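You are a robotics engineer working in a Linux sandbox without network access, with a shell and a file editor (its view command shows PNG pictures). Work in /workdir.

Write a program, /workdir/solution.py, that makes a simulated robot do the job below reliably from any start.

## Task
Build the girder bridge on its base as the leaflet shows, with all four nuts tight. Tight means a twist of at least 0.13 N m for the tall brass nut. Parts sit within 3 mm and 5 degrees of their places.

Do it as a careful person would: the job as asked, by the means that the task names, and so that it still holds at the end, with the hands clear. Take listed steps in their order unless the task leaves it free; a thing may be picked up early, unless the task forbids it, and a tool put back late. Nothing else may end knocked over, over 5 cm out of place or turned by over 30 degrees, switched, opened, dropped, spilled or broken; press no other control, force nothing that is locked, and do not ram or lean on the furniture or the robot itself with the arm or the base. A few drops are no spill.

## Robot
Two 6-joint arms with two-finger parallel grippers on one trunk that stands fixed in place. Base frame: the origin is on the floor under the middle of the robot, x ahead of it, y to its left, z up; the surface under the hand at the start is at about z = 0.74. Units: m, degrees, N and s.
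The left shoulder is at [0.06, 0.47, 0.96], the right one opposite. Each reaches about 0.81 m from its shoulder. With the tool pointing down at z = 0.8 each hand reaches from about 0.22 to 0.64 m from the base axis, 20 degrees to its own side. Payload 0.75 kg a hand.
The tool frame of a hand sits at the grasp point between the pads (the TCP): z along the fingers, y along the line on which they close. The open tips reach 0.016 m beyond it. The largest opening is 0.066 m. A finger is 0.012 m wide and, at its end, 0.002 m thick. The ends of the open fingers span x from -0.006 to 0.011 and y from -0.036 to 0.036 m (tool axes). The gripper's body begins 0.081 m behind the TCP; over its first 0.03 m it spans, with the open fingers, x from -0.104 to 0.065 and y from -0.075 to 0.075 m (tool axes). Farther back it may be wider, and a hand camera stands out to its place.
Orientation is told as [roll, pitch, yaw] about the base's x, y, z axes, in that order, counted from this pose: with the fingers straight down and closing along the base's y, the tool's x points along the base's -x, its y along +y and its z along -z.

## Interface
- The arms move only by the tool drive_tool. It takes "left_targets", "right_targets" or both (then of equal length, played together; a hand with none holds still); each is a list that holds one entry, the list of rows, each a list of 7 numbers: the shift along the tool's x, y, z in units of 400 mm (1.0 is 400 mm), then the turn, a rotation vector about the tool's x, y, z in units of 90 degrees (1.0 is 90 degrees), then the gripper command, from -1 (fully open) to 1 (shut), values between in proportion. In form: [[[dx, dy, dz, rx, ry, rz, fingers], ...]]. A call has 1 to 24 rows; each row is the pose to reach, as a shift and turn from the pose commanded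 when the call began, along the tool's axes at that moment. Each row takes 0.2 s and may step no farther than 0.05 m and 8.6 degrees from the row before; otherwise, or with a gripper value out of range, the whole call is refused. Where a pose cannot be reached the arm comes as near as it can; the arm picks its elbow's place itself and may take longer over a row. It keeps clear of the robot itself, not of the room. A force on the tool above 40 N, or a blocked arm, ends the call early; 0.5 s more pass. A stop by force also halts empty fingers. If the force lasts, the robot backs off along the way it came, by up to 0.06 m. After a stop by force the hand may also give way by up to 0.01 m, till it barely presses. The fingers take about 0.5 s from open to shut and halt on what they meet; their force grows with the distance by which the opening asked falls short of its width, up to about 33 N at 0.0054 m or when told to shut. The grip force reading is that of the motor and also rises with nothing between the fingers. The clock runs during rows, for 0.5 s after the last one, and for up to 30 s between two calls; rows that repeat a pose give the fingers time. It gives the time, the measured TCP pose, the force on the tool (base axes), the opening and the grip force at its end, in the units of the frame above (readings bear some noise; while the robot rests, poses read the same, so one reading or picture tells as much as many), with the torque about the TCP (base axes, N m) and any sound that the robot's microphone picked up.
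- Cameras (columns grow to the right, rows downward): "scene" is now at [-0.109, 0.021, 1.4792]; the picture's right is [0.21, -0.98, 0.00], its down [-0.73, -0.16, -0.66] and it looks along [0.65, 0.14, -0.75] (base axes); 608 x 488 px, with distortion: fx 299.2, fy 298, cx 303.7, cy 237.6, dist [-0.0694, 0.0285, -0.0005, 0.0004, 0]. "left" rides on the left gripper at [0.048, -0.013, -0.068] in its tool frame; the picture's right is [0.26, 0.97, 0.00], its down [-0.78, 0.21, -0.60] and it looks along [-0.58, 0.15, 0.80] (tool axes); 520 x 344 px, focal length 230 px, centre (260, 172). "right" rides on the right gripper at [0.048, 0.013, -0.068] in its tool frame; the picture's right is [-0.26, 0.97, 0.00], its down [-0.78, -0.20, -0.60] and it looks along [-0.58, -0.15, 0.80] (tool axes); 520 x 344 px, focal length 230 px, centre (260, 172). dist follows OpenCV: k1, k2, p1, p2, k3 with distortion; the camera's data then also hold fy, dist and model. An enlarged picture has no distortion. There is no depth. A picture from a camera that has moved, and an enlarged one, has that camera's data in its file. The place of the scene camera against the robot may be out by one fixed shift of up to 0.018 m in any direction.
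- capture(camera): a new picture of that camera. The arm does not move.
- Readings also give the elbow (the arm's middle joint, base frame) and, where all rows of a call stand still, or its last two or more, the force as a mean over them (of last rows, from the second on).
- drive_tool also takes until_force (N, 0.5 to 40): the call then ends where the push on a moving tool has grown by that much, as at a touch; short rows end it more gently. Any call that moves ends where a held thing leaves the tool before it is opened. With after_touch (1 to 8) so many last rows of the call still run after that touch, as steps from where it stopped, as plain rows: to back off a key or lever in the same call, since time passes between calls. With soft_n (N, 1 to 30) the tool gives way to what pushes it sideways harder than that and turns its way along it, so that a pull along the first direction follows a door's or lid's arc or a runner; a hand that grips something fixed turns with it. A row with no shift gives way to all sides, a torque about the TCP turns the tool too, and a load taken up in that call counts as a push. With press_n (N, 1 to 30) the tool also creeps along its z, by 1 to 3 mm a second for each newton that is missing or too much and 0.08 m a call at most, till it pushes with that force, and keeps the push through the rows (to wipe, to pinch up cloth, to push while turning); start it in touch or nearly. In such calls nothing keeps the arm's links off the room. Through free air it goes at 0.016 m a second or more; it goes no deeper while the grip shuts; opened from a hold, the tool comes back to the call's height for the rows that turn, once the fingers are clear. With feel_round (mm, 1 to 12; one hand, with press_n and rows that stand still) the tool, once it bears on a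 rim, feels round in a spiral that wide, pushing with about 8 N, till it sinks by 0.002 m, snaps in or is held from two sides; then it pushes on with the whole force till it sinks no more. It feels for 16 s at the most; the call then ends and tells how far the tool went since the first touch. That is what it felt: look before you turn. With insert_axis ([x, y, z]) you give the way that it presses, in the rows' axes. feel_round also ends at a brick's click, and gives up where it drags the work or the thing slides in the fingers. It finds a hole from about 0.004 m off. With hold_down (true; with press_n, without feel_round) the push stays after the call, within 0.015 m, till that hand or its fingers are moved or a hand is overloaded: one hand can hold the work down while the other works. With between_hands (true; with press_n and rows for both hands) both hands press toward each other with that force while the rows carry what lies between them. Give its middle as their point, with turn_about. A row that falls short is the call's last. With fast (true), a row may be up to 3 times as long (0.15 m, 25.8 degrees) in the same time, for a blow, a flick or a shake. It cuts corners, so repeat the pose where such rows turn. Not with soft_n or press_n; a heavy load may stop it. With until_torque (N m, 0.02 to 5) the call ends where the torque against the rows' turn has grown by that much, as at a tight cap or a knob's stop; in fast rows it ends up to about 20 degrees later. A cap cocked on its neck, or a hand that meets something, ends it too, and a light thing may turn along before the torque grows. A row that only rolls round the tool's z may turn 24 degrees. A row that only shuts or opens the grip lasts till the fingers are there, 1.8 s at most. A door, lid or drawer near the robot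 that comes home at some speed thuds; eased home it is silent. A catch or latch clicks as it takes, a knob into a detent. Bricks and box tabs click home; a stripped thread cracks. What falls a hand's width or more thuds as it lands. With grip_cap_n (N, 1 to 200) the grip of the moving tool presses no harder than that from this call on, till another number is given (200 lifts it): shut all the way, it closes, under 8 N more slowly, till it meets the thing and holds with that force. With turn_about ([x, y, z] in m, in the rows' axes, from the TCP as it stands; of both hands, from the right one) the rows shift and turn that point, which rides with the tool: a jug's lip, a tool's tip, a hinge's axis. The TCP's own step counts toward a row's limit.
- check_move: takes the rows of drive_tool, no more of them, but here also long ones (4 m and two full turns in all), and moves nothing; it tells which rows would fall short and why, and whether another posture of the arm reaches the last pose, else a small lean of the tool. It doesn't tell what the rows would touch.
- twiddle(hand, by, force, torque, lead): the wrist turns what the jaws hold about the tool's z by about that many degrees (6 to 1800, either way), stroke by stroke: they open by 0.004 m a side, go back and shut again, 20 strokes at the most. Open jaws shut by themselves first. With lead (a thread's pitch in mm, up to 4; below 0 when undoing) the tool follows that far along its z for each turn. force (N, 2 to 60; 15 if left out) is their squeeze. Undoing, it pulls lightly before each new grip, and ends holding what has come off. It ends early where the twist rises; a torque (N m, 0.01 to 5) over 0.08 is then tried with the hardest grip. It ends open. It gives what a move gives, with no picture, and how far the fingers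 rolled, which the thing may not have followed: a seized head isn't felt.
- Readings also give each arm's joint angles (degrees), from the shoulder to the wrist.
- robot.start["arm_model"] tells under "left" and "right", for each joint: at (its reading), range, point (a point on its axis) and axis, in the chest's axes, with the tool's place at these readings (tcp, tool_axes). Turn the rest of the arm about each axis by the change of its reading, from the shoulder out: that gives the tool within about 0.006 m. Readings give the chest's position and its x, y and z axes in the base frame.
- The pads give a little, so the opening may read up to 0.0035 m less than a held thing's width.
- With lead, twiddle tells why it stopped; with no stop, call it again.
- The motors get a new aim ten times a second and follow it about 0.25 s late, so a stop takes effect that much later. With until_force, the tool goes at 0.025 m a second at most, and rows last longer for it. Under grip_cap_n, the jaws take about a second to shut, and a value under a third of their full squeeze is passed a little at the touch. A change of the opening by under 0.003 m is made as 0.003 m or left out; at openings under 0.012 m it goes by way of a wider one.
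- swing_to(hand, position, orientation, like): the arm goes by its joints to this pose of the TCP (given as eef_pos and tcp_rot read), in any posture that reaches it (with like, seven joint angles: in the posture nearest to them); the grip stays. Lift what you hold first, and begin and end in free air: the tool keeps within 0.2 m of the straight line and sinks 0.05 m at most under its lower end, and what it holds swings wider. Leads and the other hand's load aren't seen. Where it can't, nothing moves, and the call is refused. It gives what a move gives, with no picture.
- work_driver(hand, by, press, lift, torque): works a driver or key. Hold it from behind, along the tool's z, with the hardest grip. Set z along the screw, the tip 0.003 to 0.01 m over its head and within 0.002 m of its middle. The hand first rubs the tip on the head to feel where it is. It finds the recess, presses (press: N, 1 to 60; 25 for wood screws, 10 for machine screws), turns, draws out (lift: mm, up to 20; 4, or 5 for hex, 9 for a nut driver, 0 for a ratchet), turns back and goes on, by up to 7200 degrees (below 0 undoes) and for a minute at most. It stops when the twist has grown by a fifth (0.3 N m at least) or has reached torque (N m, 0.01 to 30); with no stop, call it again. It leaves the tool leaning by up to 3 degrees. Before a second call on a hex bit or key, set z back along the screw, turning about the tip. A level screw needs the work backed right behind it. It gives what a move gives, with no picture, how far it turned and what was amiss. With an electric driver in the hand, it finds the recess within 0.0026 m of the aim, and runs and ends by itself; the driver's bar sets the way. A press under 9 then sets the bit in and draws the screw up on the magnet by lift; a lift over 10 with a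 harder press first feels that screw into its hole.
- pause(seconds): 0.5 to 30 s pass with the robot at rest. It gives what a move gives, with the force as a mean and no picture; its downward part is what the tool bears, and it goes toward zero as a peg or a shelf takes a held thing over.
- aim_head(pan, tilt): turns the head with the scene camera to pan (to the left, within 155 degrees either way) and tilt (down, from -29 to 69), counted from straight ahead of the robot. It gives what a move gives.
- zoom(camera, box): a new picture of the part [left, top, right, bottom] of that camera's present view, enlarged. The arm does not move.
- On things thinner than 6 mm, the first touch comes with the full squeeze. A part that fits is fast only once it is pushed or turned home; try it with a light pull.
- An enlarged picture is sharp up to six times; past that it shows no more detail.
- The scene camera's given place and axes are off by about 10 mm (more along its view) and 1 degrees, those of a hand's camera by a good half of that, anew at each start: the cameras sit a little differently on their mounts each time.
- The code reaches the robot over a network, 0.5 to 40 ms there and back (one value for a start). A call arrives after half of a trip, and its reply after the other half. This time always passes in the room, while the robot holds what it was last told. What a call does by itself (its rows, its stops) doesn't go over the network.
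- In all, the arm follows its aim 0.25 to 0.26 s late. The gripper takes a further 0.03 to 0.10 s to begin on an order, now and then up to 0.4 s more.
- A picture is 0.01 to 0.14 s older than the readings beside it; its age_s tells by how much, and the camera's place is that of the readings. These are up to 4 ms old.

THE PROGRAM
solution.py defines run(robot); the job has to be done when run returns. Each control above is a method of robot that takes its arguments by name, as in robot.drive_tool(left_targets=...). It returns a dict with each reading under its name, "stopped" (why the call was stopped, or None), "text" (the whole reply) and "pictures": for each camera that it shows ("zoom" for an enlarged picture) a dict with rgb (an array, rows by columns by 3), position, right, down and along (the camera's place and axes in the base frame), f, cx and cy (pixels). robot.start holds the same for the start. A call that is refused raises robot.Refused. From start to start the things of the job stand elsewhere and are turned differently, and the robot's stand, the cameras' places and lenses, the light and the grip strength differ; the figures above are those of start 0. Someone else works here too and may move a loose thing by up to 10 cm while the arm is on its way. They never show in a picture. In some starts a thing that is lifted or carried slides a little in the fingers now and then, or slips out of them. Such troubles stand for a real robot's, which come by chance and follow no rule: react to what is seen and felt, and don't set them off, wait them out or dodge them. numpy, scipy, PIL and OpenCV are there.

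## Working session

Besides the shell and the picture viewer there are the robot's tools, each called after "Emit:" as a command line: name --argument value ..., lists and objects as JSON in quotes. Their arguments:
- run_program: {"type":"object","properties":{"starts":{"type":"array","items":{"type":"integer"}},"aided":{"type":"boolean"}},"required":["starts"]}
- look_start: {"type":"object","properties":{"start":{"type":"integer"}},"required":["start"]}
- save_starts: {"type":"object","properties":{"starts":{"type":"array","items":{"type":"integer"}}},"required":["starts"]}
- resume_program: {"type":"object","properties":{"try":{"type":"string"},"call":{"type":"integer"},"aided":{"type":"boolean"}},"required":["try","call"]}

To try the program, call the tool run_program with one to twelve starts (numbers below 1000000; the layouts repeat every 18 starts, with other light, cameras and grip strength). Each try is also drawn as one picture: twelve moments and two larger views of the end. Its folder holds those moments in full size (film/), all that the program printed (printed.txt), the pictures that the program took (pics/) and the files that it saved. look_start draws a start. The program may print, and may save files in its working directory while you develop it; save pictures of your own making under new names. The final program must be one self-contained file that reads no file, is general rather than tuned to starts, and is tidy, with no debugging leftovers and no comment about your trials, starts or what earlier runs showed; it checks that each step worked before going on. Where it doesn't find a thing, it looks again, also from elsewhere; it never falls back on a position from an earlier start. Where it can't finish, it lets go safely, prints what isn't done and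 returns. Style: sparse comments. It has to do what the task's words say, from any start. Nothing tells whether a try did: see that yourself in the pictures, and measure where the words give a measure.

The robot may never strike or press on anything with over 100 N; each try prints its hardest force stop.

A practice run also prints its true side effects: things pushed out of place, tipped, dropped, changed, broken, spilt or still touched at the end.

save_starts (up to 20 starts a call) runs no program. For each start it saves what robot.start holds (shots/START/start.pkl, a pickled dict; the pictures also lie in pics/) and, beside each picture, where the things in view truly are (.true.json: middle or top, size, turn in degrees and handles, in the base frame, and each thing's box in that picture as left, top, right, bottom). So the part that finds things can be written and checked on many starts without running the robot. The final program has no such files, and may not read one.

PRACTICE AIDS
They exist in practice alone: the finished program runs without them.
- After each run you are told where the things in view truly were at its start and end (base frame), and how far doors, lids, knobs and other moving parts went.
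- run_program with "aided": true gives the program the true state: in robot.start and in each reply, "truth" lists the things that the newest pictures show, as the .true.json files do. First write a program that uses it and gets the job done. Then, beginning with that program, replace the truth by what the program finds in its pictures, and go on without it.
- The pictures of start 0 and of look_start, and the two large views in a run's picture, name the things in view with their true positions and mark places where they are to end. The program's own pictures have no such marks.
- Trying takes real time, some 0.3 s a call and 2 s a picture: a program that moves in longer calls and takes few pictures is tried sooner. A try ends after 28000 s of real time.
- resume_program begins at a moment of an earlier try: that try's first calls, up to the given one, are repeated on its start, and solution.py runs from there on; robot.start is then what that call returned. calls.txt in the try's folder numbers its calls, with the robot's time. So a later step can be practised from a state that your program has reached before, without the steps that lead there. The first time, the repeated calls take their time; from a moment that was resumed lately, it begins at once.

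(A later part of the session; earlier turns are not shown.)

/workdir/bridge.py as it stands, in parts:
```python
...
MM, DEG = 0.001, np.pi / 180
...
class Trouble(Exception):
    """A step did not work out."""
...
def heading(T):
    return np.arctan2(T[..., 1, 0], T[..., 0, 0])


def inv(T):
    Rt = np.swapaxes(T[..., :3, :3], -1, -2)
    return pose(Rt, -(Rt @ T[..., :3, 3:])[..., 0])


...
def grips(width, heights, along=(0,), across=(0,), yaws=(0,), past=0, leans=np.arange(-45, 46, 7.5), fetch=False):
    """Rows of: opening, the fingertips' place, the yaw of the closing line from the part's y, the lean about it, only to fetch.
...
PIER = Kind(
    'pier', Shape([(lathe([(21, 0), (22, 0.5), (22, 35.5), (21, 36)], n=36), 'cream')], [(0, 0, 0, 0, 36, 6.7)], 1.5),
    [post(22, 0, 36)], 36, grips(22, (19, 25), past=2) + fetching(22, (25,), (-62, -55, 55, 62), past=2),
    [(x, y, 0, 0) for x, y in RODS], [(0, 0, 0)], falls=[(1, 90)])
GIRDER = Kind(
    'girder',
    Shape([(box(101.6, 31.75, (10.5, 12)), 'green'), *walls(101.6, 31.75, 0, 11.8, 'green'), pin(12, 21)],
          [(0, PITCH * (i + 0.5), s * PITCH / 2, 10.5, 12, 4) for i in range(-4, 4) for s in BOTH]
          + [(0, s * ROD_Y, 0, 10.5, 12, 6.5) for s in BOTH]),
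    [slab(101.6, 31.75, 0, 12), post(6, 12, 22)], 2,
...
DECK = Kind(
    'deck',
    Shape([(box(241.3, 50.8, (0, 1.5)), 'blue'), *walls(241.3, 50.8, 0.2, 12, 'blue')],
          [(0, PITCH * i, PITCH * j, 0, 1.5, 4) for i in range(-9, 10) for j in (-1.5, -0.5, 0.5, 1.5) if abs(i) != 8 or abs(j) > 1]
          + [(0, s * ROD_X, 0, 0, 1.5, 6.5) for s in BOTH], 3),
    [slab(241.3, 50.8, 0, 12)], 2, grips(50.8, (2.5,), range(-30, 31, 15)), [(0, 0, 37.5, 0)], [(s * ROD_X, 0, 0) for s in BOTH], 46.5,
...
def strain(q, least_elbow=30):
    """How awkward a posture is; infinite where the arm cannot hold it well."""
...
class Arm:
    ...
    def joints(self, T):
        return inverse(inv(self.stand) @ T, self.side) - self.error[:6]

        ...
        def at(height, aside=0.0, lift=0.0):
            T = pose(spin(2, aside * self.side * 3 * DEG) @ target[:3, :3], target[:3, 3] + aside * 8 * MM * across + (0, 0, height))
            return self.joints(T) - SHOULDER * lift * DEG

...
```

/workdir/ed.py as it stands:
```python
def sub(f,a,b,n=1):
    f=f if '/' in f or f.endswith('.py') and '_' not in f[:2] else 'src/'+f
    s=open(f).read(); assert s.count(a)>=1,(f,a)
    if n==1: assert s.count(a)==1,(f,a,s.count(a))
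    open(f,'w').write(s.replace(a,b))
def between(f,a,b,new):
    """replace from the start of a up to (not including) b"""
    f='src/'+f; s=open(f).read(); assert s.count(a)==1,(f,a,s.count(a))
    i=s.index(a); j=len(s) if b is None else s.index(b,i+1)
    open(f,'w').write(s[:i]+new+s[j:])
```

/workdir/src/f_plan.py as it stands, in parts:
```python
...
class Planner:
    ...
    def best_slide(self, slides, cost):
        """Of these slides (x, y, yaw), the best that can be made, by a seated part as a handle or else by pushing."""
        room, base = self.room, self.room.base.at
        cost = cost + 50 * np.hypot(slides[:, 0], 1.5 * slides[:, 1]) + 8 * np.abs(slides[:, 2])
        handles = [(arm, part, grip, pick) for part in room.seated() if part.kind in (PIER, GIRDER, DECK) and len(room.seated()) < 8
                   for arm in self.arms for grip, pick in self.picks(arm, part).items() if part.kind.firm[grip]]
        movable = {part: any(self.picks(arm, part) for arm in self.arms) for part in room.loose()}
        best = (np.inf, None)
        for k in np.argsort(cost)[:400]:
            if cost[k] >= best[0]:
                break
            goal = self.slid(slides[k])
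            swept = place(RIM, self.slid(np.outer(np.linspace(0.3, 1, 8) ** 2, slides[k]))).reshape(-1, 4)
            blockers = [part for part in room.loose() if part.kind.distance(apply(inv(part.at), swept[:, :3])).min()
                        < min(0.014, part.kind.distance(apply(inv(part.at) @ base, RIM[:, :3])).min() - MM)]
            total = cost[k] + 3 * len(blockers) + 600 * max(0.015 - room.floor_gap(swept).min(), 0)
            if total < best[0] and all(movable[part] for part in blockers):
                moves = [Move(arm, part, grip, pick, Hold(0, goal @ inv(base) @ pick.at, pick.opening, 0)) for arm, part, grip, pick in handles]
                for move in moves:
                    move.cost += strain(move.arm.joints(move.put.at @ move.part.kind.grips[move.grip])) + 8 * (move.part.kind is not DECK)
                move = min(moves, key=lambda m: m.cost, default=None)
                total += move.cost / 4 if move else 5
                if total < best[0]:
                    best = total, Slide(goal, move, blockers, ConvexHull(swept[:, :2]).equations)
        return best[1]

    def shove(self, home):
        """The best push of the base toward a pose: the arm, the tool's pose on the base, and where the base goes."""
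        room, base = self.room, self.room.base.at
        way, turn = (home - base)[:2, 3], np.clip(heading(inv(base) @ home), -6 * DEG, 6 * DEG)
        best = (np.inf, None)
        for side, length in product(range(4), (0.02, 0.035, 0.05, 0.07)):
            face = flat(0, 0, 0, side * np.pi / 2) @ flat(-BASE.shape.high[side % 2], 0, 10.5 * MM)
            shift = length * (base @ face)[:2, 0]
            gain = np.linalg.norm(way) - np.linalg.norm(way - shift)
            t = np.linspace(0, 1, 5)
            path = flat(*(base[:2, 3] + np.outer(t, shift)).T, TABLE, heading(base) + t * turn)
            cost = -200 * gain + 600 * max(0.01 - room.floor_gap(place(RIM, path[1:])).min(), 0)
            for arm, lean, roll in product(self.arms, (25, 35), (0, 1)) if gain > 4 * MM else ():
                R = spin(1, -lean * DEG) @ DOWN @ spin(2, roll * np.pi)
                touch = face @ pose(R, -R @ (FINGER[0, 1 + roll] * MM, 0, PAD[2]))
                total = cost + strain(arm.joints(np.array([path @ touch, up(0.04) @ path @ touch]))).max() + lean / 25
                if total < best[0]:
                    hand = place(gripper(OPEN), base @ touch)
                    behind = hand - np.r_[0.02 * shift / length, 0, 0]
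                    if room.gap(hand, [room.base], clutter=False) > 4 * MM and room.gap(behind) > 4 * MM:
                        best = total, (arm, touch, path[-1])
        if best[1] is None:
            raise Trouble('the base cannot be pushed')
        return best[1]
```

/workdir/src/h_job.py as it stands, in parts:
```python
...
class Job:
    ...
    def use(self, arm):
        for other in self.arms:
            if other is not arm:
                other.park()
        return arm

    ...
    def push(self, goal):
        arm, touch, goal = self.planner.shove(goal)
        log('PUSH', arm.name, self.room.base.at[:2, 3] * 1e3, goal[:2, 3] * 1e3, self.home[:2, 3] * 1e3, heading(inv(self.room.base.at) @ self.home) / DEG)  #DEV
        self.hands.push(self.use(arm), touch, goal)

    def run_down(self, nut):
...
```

```bash
cd /workdir && cat src/e_arm.py
```

```text
# ---------------------------------------------------------------- one arm: calibration, moves, looks

OPEN = 0.066
# joint offsets, the arm's stand and the camera's mount
ERROR_SIGMA = np.r_[np.array([0.7, 0.7, 1.2, 3, 2, 2]) * DEG, sigma((20, 20, 10), (0.8, 0.8, 1.5)), sigma((5, 5, 8), 1)]
SHOULDER, WRIST = np.eye(6)[[1, 5]]
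# what the soft joints need on top of a posture: on the way, at the end of a stroke down, and further for going up again
SAG, LAG, REVERSE = np.array([(0, -1.1, -0.7, 0, 0, 0), (0.18, -0.5, -0.15, 0, -0.15, -0.16), (0, -1.2, -0.8, 0, 0.4, 0)]) * DEG


def strain(q, least_elbow=30):
    """How awkward a posture is; infinite where the arm cannot hold it well."""
    q = np.nan_to_num(q / DEG, nan=999)
    possible = np.all((q > (-120, -70, least_elbow, -160, 12, -163)) & (q < (120, 68, 165, 160, 120, 163)), -1)
    cost = np.square(np.maximum(42 - q[..., 2], 0) / 9) + np.square(np.maximum(32 - q[..., 4], 0) / 14)
    cost += np.square(q[..., 3] / 110) + np.square(q[..., 5] / 200)
    return np.where(possible, cost, np.inf)


def enlarge(robot, camera, P, closest):
    """The part of a camera's view that holds these points, which are given in its own axes."""
    whole = robot.start['pictures'][camera]
    size = np.array(whole['rgb'].shape[1::-1], float)
    uv = (whole['f'] * P[:, :2] / np.maximum(P[:, 2:], 0.01) + (whole['cx'], whole['cy'])).clip(0, size)
    half = size / 2 * np.clip((np.ptp(uv, axis=0) / size).max() * 1.15, 1 / closest, 0.9)
    middle = ((uv.min(0) + uv.max(0)) / 2).clip(half, size - half)
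    return robot.zoom(camera=camera, box=[*map(float, middle - half), *map(float, middle + half)])['pictures']['zoom']


class Scene:
    """The camera on the head; `cam` is its true pose."""

    def __init__(self, robot):
        self.robot, self.cam, self.grey = robot, None, None

    def panorama(self):
        """The whole work area, pieced together from enlargements."""
        whole = self.robot.start['pictures']['scene']
        view, size = Picture(whole), np.array(whole['rgb'].shape[1::-1])
        uv = view.project(apply(inv(view.told), box((0.21, 0.86), (-0.66, 0.62), (TABLE + 0.02,))))
        low, high = np.maximum(uv.min(0), 0), np.minimum(uv.max(0), size)
        tile = size * whole['f'] / 1200
        corners = product(*[np.linspace(a, b - t, int(np.ceil((b - a) / (0.92 * t)))) for a, b, t in zip(low, high, tile)])
        pic = Picture(stitch([self.robot.zoom(camera='scene', box=[*map(float, c), *map(float, c + tile)])['pictures']['zoom'] for c in corners]))
        self.grey = pic.grey
        return pic

    def look(self, points):
        return Picture(enlarge(self.robot, 'scene', apply(inv(self.cam), points), 6), self.grey)


class Arm:
    def __init__(self, robot, room, name):
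        self.robot, self.room, self.name = robot, room, name
        self.side = 1 if name == 'left' else -1
        self.reply, self.opening, self.held, self.grip = robot.start, OPEN, None, None
        self.told_mount = inv(self.told_tool()) @ Picture(robot.start['pictures'][name]).told
        self.q = self.aim = inverse(self.told_tool(), self.side)
        self.adrift, self.parked, self.calibrated = True, False, False
        self.bias, self.target, self.slack, self.span, self.idle_torques = LAG, np.eye(4), 0, 0, []
        self.set_error(np.zeros(18))

    def set_error(self, error):
        S = pose(p=shoulder(self.side))
        self.error, self.stand, self.mount = error, S @ nudge(error[6:12]) @ inv(S), self.told_mount @ nudge(error[12:])

    def move_stand(self, hand):
        """Corrects the calibration for the present place by a small pose of the tool."""
        change = self.tool() @ hand @ inv(self.tool())
        self.stand, self.target = change @ self.stand, change @ self.target

    def trim(self, hand=np.eye(4)):
        """The same, but counted from the calibration as it was made."""
        before = self.stand
        self.set_error(self.error)
        self.target = self.stand @ inv(before) @ self.target
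        self.move_stand(hand)

    def told_tool(self):
        return pose(Rot.from_euler('xyz', self.reply[self.name + '_tcp_rot'], degrees=True).as_matrix() @ DOWN, self.reply[self.name + '_eef_pos'])

    def tool(self, q=None):
        """Where the tool truly is at these readings."""
        return self.stand @ forward((self.q if q is None else q) + self.error[:6], self.side)

    def joints(self, T):
        return inverse(inv(self.stand) @ T, self.side) - self.error[:6]

    def width(self):
        return self.reply[self.name + '_grip_width']

    def balls(self, T):
        local = gripper(self.width() if self.held else self.opening)
        if self.held:
            skin = apply(self.grip, self.held.kind.shape.skin)
            local = np.vstack([local, np.c_[skin, np.zeros(len(skin))]])
        return place(local, T)

    def gap(self, T):
        balls = self.balls(T)
        return np.minimum(self.room.gap(balls, [self.held]), (balls[..., 2] - balls[..., 3]).min(-1) - TABLE)

    def note(self, reply):
        self.reply, self.parked = reply, False
        self.q = inverse(self.told_tool(), self.side)
        if self.held:
            self.held.at = self.tool() @ self.grip
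            if self.opening == 0 and (self.width() < self.span - 3 * MM or 'left the tool' in (reply['stopped'] or '')):
                lost, self.held, self.aim, self.adrift = self.held, None, self.q, True
                self.room.forget(lost)
                raise Trouble(f'the {lost.kind.name} has slipped out of the fingers')

    def drive(self, rows, opening=None):
        """Runs through rows of joint angles."""
        self.opening = self.opening if opening is None else float(np.clip(opening, 0, OPEN))
        if not np.all(np.isfinite(rows)):
            raise Trouble('a pose is out of reach')
        for _ in range(2):
            way = np.array([self.aim, *rows])
            rows = [q for a, b, n in zip(way, way[1:], self.steps(way, 0.047)) for q in np.linspace(a, b, int(0.95 * n) + 2)[1:]]
        for k in range(0, len(rows), 24):
            moves = offset(inv(forward(self.aim, self.side)) @ forward(np.array(rows[k:k + 24]), self.side))
            moves = np.c_[moves[:, :3] / 0.4, moves[:, 3:] / (90 * DEG), np.full(len(moves), 1 - 2 * self.opening / OPEN)]
            self.note(self.robot.drive_tool(**{self.name + '_targets': [moves.tolist()]}))
            if self.reply['stopped'] or 'out of reach' in self.reply['text']:
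                self.aim, self.adrift = self.q, True
                raise Trouble(f'the {self.name} arm was stopped: {self.reply["stopped"] or "out of reach"}')
            self.aim = rows[k:k + 24][-1]

    def steps(self, q, step):
        """How many rows it takes from each posture to the next."""
        T = forward(q, self.side)
        d = offset(inv(T[:-1]) @ T[1:])
        return np.max([np.linalg.norm(d[:, :3], axis=1) / step, np.linalg.norm(d[:, 3:], axis=1) / (7.5 * DEG), np.abs(np.diff(q, axis=0)).max(1) / (10 * DEG)], 0)

    def rows(self, waypoints, step=0.04):
        """Rows from waypoint to waypoint that ease in and out."""
        waypoints = np.array(waypoints)
        q = np.vstack([waypoints[:1]] + [np.linspace(a, b, 13)[1:] for a, b in zip(waypoints, waypoints[1:])])
        length = np.r_[0, np.cumsum(1e-6 + self.steps(q, step))]
        pace = np.ones(int(length[-1]) + 2)
        pace[[0, -1]] = 0.5
        marks = np.cumsum(pace) / pace.sum() * length[-1]
        return list(np.stack([np.interp(marks, length, column) for column in q.T], 1))

    def climb(self, q, count):
        """Postures 2 cm apart, straight up from q; near full reach, by the shoulder alone."""
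        path = [q]
        for _ in range(count):
            higher = self.joints(up(0.02) @ self.tool(path[-1]))
            if not (np.isfinite(strain(higher, min(q[2] / DEG - 4, 30))) and np.abs(higher - path[-1]).max() < 20 * DEG):
                higher = path[-1] - [0, 0.02 / np.linalg.norm((self.tool(path[-1])[:3, 3] - shoulder(self.side))[:2]), 0, 0, 0, 0]
            path.append(higher)
        return path

    def hazard(self, way):
        """How closely a way of postures passes by things: 0 with room to spare, over 80 where it touches."""
        T = self.tool(way)
        counts = np.linalg.norm(np.diff(T[:, :3, 3], axis=0), axis=1) / 0.014 + np.abs(np.diff(way, axis=0)).max(1, initial=0) / (12 * DEG)
        q = np.vstack([way[:1]] + [np.linspace(a, b, int(n) + 2)[1:] for a, b, n in zip(way, way[1:], counts)])
        balls = self.balls(self.tool(q))
        things = np.minimum(self.room.gap(balls, [self.held], clutter=False), (balls[..., 2] - balls[..., 3]).min(-1) - TABLE)
        return np.power(np.maximum(0.018 - np.r_[things, self.room.clutter_gap(balls).min(-1)], 0) / 0.006, 4).sum()

    def route(self, goal):
        """The shortest way that clears everything: postures up, across (drawing back from the leaflet if need be), and down."""
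        rise, fall = np.array(self.climb(self.q, 16)), np.array(self.climb(goal, 16))
        heights = [self.tool(path)[:, 2, 3] for path in (rise, fall)]
        levels = np.arange(min(heights[0][0], heights[1][0]), TABLE + 0.34, 0.02)
        best = (np.inf, (rise, np.array([rise[-1], fall[-1]]), fall[::-1]))
        for level, back in sorted(product(levels, (0, 0.05, 0.11)), key=lambda option: option[0] + 0.8 * option[1]):
            i, j = (min(np.searchsorted(h, level - 0.005), 16) for h in heights)
            across = np.array([rise[i], fall[j]])
            if back:
                T = self.tool(across)
                T[:, 0, 3] = np.minimum(T[:, 0, 3], T[:, 0, 3].max() - back)
                across = np.array([rise[i], *self.joints(T), fall[j]])
                if not np.all(np.isfinite(strain(across[1:3], 12))) or np.abs(across[[0, 3]] - across[1:3]).max() > 50 * DEG:
                    continue
            hazard = self.hazard(across)
            cost = hazard + 40 * (level + back)
            if cost < best[0]:
                best = cost, (rise[:i + 1], across, fall[j::-1])
            if hazard < 0.2:
                break
        log(' route', best[0] - 40 * level, len(best[1][0]), len(best[1][1]), len(best[1][2])) if hazard >= 0.2 else 0  #DEV
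        return best[1]

    def travel(self, goal, opening=None):
        if not np.all(np.isfinite(goal)):
            raise Trouble('a pose is out of reach')
        self.opening = self.opening if opening is None else min(opening, OPEN)
        self.trim()
        rise, across, fall = (way + SAG for way in self.route(goal))
        rows = self.rows(rise, 0.03) + [rise[-1]] if len(rise) > 1 else []
        if self.adrift:
            self.drive(rows)
            self.sync(rise[-1])
            rows = []
        for leg in zip(across, across[1:]):
            rows += self.rows(leg) if np.abs(leg[1] - leg[0]).max() > 0.01 * DEG else [leg[1]]
        self.drive(rows + ([fall[0]] * 2 + self.rows(fall, 0.025) if len(fall) > 1 else []))

    def sync(self, q):
        """Commands a pose outright, so that it is known again what the rows count from."""
        T = forward(q, self.side)
        self.note(self.robot.swing_to(hand=self.name, position=T[:3, 3].tolist(), like=self.reply[self.name + '_joint angles'],
                                      orientation=Rot.from_matrix(T[:3, :3] @ DOWN).as_euler('xyz', degrees=True).tolist()))
        self.aim, self.adrift = q, False

    def park(self):
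        if not self.parked:
            q = inverse(pose(DOWN, (0.27, 0.47 * self.side, 1.04)), self.side)
            if self.room.base:
                self.travel(q)
            else:
                self.sync(q)
            self.parked = True

    def stroke(self, target):
        """Comes down to a pose, always in the same way, so that the joints' friction leaves the same error."""
        outward = (target[:3, 3] - shoulder(self.side)) * (1, 1, 0)
        across = np.cross((0, 0, self.side), outward / np.linalg.norm(outward))

        def at(height, aside=0.0, lift=0.0):
            T = pose(spin(2, aside * self.side * 3 * DEG) @ target[:3, :3], target[:3, 3] + aside * 8 * MM * across + (0, 0, height))
            return self.joints(T) - SHOULDER * lift * DEG

        top, aside = next(((h, a) for h, a in ((0.012, 1), (0.012, -1), (0.024, 1), (0.012, 0.5), (0.04, 1), (0.06, 1))
                           if np.all(np.isfinite(at(h, a))) and self.gap(self.tool(at(h, a, 0.7))) > 4 * MM), (0.012, 0.3))
        way = [at(top, aside, 2.5), at(top, aside / 2, 1.5), at(top, 0, 0.6)] + [at(h) for h in np.arange(top, 0.011, -0.008)]
        way = np.array(way + [at(h * MM) for h in (10, 8, 6, 4, 2, 0)]) + self.bias
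        if not np.all(np.isfinite(way)) or np.abs(way - self.aim).max() > 40 * DEG:
            raise Trouble('a pose is out of reach')
        self.drive(self.rows([self.aim, way[0]], 0.03)[1:] + list(way))
        self.target, self.slack = target, max(self.tool()[2, 3] - target[2, 3], 0)

    def learn(self, attempt):
        self.bias = self.bias + max(1 / (1.2 + attempt), 0.3) * (self.joints(self.target) - self.q)

    def shift(self, rise, step=2 * MM):
        """Goes on from the last stroke, straight down or up."""
        way = up(np.linspace(0, rise, int(abs(rise) / step) + 2)[1:]) @ self.target
        q = self.joints(way)
        q = q[np.isfinite(strain(q, 12))] if rise > 0 else q
        self.drive(list(q + self.bias + REVERSE * (rise > 0)))
        self.target = way[-1]

    def sink(self, height, give, step=2 * MM):
        """Goes on down to a height, unless the tool is held up by more than `give`; tells how far above it ends."""
        while True:
            left, behind = self.tool()[2, 3] - (height, self.target[2, 3] + self.slack)
            if left < MM or behind > give:
                return left
            self.shift(-min(left, 0.024, give + 0.012 - behind), step)

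    def glide(self, goal, step=3 * MM):
        """Goes on from the last stroke in a straight line, allowing for the joints that turn back."""
        turn, shift = heading(goal @ inv(self.target)), goal[:3, 3] - self.target[:3, 3]
        t = np.linspace(0, 1, int(max(np.linalg.norm(shift) / step, abs(turn) / DEG)) + 2)
        q = self.joints(pose(spin(2, t * turn) @ self.target[:3, :3], self.target[:3, 3] + np.outer(t, shift)))
        self.drive(list(q[1:] + self.bias + REVERSE * (np.diff(q, axis=0) * REVERSE > 0)))
        self.target = goal

    def haul(self, goal):
        """Glides to a pose against a load, leading the tool by as much as it lags; ends with the strain taken off."""
        start, origin = self.target, self.tool()
        turn, shift = heading(goal @ inv(origin)), goal[:3, 3] - origin[:3, 3]
        lead = np.zeros(3)
        for t in np.r_[np.linspace(0, 1, int(np.linalg.norm(shift) / 0.012) + 2)[1:], 1, 1, 1]:
            self.glide(pose(spin(2, t * turn) @ start[:3, :3], start[:3, 3] + t * shift + lead))
            behind = origin[:3, 3] + t * shift - self.tool()[:3, 3]
            log(' haul', behind * 1e3, lead * 1e3, offset(inv(self.target) @ self.tool())[3:] / DEG, self.reply[self.name + '_ft_force'], self.width() * 1e3)  #DEV
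            lead = (lead + np.r_[0.4 * behind[:2], behind[2] - np.clip(behind[2], -MM, MM)]).clip(-0.028, 0.028)
            if t == 1 and np.linalg.norm(behind) < 4 * MM:
                break
        self.relax()

    def room_to_roll(self, q):
        return 160 * DEG + self.side * q[..., 5]

    def roll(self, angle):
        """Turns the tool about its own axis, clockwise as seen from above; gives the wrist's torque."""
        self.drive([self.aim - WRIST * self.side * angle])
        self.target = self.target @ flat(0, 0, 0, angle)
        return -self.tool()[:3, 2] @ self.reply[self.name + '_ft_torque']

    def relax(self):
        """Takes the strain off the arm by commanding the pose that it is in."""
        self.target = self.tool()
        self.drive(list(np.linspace(self.aim, self.q + self.bias + 0.4 * REVERSE, 4)[1:]))

    def stir(self, radius, yaw=0.0):
        """Works the tool round in a small circle, so that what it presses on a pin's tip can slip over it."""
        t = np.arange(9) * np.pi / 4
        way = pose(spin(2, yaw * np.sin(1.5 * t)) @ self.target[:3, :3], self.target[:3, 3] + radius * np.c_[np.cos(t), np.sin(t), 0 * t])
        self.drive(list(self.joints(np.array([*way, self.target])) + self.bias))

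    def set_fingers(self, opening):
        self.drive([self.aim] * 2, opening)
        return self.width()

    def look(self, points=None, closest=4.0):
        """A picture from the hand: the whole view, or the part of it that holds these points."""
        if points is None:
            data = self.robot.capture(camera=self.name)['pictures'][self.name]
        else:
            data = enlarge(self.robot, self.name, apply(inv(self.tool() @ self.mount), points), closest)
        pic = Picture(data, None if points is None else self.grey)
        pic.q = self.q = inverse(pic.told @ inv(self.told_mount), self.side)
        pic.cam = self.tool() @ self.mount
        return pic

    def screens(self):
        return [(hand_shape(self.width()), [self.tool()], 0), (FOREARM_SHAPE, [self.stand @ elbow(self.q + self.error[:6], self.side)], 0)]

    def viewpoints(self, spots, distances, tilts):
        """Safe postures from which the camera sees these spots beside the fingers."""
        sight = self.mount[:3, :3] @ [0, -0.32, 0.95]
        level = Rot.align_vectors([(0, 0, 1)], [sight])[0].as_matrix()
        poses = []
        for spot in spots:
            ahead = np.arctan2(*(spot - shoulder(self.side))[1::-1])
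            for distance, tilt, turn, roll in product(distances, tilts, (-45, 0, 45), range(-150, 151, 50)):
                R = spin(2, ahead + turn * DEG) @ spin(1, -tilt * DEG) @ DOWN @ spin(2, roll * DEG) @ level
                poses.append(pose(R, spot - R @ (self.mount[:3, 3] + distance * sight)))
        poses = np.array(poses)
        q = self.joints(poses)
        good = (strain(q) < 2.5) & (poses[:, 2, 3] > TABLE + 0.16) & (poses[:, 2, 2] < -0.55) & (poses[:, 1, 3] * self.side > -0.2)
        good[good] = self.gap(poses[good]) > 0.029
        return q[good]

    def sight_base(self, pic):
        """The camera's true pose by the base in its picture, with its covariance, or None."""
        base = self.room.base.at
        x, y = np.meshgrid(np.linspace(-0.13, 0.13, 27), np.linspace(-0.055, 0.055, 12))
        P = apply(inv(pic.cam) @ base, np.c_[x.ravel(), y.ravel(), np.full(x.size, TOP * MM)])
        turns = np.array([(a, b, 0) for a in np.arange(-15, 16, 1.5) for b in np.arange(-15, 16, 1.5)]) * DEG
        uv = pic.project(P @ Rot.from_rotvec(turns).as_matrix())
        teal, wood = (sample(pic.likeness(NAMES.index(name)), uv) for name in ('teal', 'wood'))
        turn = turns[np.where(np.abs(x.ravel()) < 0.062, 2 * teal, wood).sum(1).argmax()]
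        screens = [(hand_shape(self.width()), [self.tool()], 5 * MM)] + self.room.screens([self.room.base])
        fits = [fit([(pic, ['camera'])], {0: (BASE.shape, [base])}, screens, {'camera': pic.cam @ nudge(np.r_[0, 0, 0, turn[:2], roll * DEG])},
                    {'camera': sigma(20, 6)}, (20, 15, 10, 8, 6, 4, 3, 2, 1)) for roll in (-5, 0, 5)]
        poses, spread, seen, _ = max(fits, key=lambda f: f.share[0])
        return (poses['camera'], spread['camera']) if seen[0] > 0.6 else None

    def calibrate(self):
        """Fits joint offsets, stand and camera mount to views of the base from many sides; gives the pictures."""
        base = self.room.base.at
        spots = apply(base, np.array([(x, 0, 0.03) for x in (-0.06, 0, 0.06)]))
        for distances in ((0.22, 0.28), (0.28, 0.34), (0.34, 0.42), (0.42, 0.5)):
            offers = self.viewpoints(spots, distances, (10, 25, 40, 52, 62))
            if len(offers) >= 60:
                break
        if len(offers) < 10:
            raise Trouble(f'the {self.name} camera cannot get a view of the base')
        spread = offers * (3, 2, 1, 1, 1.3, 0.7)
        chosen = [strain(offers).argmin()]
        while len(chosen) < 10:
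            chosen.append(np.linalg.norm(spread[:, None] - spread[chosen], axis=2).min(1).argmax())
        sights, pictures = [], []
        while chosen:
            k = chosen.pop(np.abs(offers[chosen] - self.aim).max(1).argmin())
            self.travel(offers[k])
            self.drive([self.aim])
            pictures.append(self.look())
            sight = self.sight_base(pictures[-1])
            if sight:
                sights.append((self.q, sight[0], np.linalg.cholesky(np.linalg.inv(sight[1] + np.diag(sigma(0.3, 0.06) ** 2))).T))
        if len(sights) < 6:
            raise Trouble(f'the {self.name} camera saw the base too seldom')
        q, cameras, weights = map(np.array, zip(*sights))

        def misses(error):
            self.set_error(error)
            return np.r_[np.einsum('nij,nj->ni', weights, offset(inv(cameras) @ self.tool(q) @ self.mount)).ravel(), error / ERROR_SIGMA]

        solution = least_squares(misses, np.zeros(18), x_scale=ERROR_SIGMA, loss='soft_l1')
        if np.median(np.abs(misses(solution.x))) > 2:
            self.set_error(np.zeros(18))
            raise Trouble(f'the views of the {self.name} camera do not agree')
        self.calibrated, self.grey = True, np.median([pic.grey for pic in pictures], 0)
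        for pic in pictures:
            pic.cam = self.tool(pic.q) @ self.mount
        return pictures
```

```bash
cd /workdir && cat > e1.py <<'E'
from ed import *
sub('f_plan.py',"""                for move in moves:
                    move.cost += strain(move.arm.joints(move.put.at @ move.part.kind.grips[move.grip])) + 8 * (move.part.kind is not DECK)
                move = min(moves, key=lambda m: m.cost, default=None)
                total += move.cost / 4 if move else 5
                if total < best[0]:
""","""                for move in moves:
                    move.cost += strain(move.arm.joints(move.put.at @ move.part.kind.grips[move.grip]))
                    move.cost += {DECK: 0, GIRDER: 8, PIER: 8 + 1e3 * max(np.hypot(*slides[k, :2]) - 0.06, 0)}[move.part.kind]
                move = min(moves, key=lambda m: m.cost, default=None)
                total += move.cost / 4 if move else 5
                if total < best[0] and (move or self.shove(goal)):
""")
sub('f_plan.py',"""        if best[1] is None:
            raise Trouble('the base cannot be pushed')
        return best[1]
""","""        return best[1]
""")
sub('f_plan.py','''the tool's pose on the base, and where the base goes."""''','''the tool's pose on the base, and where the base goes; or None."""''')
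sub('h_job.py',"""        arm, touch, goal = self.planner.shove(goal)
        log('PUSH', arm.name, self.room.base.at[:2, 3] * 1e3, goal[:2, 3] * 1e3, self.home[:2, 3] * 1e3, heading(inv(self.room.base.at) @ self.home) / DEG)  #DEV
        self.hands.push(self.use(arm), touch, goal)
""","""        shove = self.planner.shove(goal)
        if shove:
            log('PUSH', shove[0].name, self.room.base.at[:2, 3] * 1e3, shove[2][:2, 3] * 1e3, self.home[:2, 3] * 1e3, heading(inv(self.room.base.at) @ self.home) / DEG)  #DEV
            self.use(shove[0])
            self.hands.push(*shove)
""")
E
python e1.py && ./build.sh && (python t33.py 3 16 0 9 & REAL=034 python t33.py 1 4 3 8; wait)
```

```text
3 [ 519 -295] pir-15 pir-15 pir-38 pi~l-38 pir-8 gir-15 gi~l-38 gir0 der8 trr0 trr0 tir0 tir0 tir-8 ti~l0 tir0 nur0 PUSH(-1,35) nur0(6) - 8s
1 [ 544 -134] pil-22 pil-38 pi~l-15 pir-8 pi~l-15 pir-8 gil45 gi~l-15 gir-8 der-15 tr~r-8 DRAGd(-150,-40) trr0 trr-8 til30 ti~l-8 tir0 ti~l-8 tir0 ti~l8 tir-8 nur0 nur0 nur0(6) nu~r-15 nur0 PUSH(70,5) PUSH(70,5) 17s
16 [578  25] pil-8 pil-22 pil-45 pi~l0 pir-30 gil-15 gi~l-45 gir-38 del-45(6) tr~l0 DRAGg(-140,-20) trl-8 trl22 til0 til-8 til22 ti~l8 tir-45 nu~r-30 nur0 nu~r-30 nur0 - 13s
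0 [528 -25] pil-8 pil-22 pil-45 pi~l-22 pir-15 gil-15 gi~l0 gir-22 der-22 DRAGd(-80,20) trr-8 trr-22 til0 til-8 til30 ti~l30 tir0 nur0 nur0(6) - 9s
4 [513 -80] pil-15 pil-30 pi~l-22 pir0 pi~l0 pir-15 gir0 gil30 der-15 DRAGd(-100,50) trr0 trr15 til0 til15 ti~l0 tir0 ti~l0 tir0 nur0(6) nu~r-30 nur0 nu~r-15 nul0 nu~r30(13) nul0 PUSH(68,17) PUSH(10,-69) 15s
3 [ 514 -296] pir-15 pir-15 pir-45 pi~l-38 pir0 gir-15 gi~l-30 gir-8 der8 trr0 trr0 tir0 tir0 tir-8 ti~l0 tir0 nur0 nur0 PUSH(-1,35) nu~r45 nur0 PUSH(-1,35) PUSH(-1,35) THERE IS NO WAY TO MOVE A NUT ON 11s
9 [522 -67] pil-15 pil-30 pi~l0 pir0 pi~l-22 pir-8 gil-22 gi~l0 gir-30 der-15 ti~l0 DRAGd(-80,60) trr-8 trr22 til0 til-8 til-30 ti~l-15 tir0 nur0 nu~r-45 nur0 - 17s
8 [532 -22] pil-8 pil-22 pil-45 DRAGp(0,-45) pi~l-38 pir-15 gil-22 gi~l-22 gir-8 der-22 tr~l0 DRAGd(-130,30) trr0 trl22 til0 til-8 til38 ti~l0 tir-15 nur0 nur0(6) nu~r-30 nul0 nu~r-30 nul0 PUSH(70,-1) PUSH(50,-0) 16s
```

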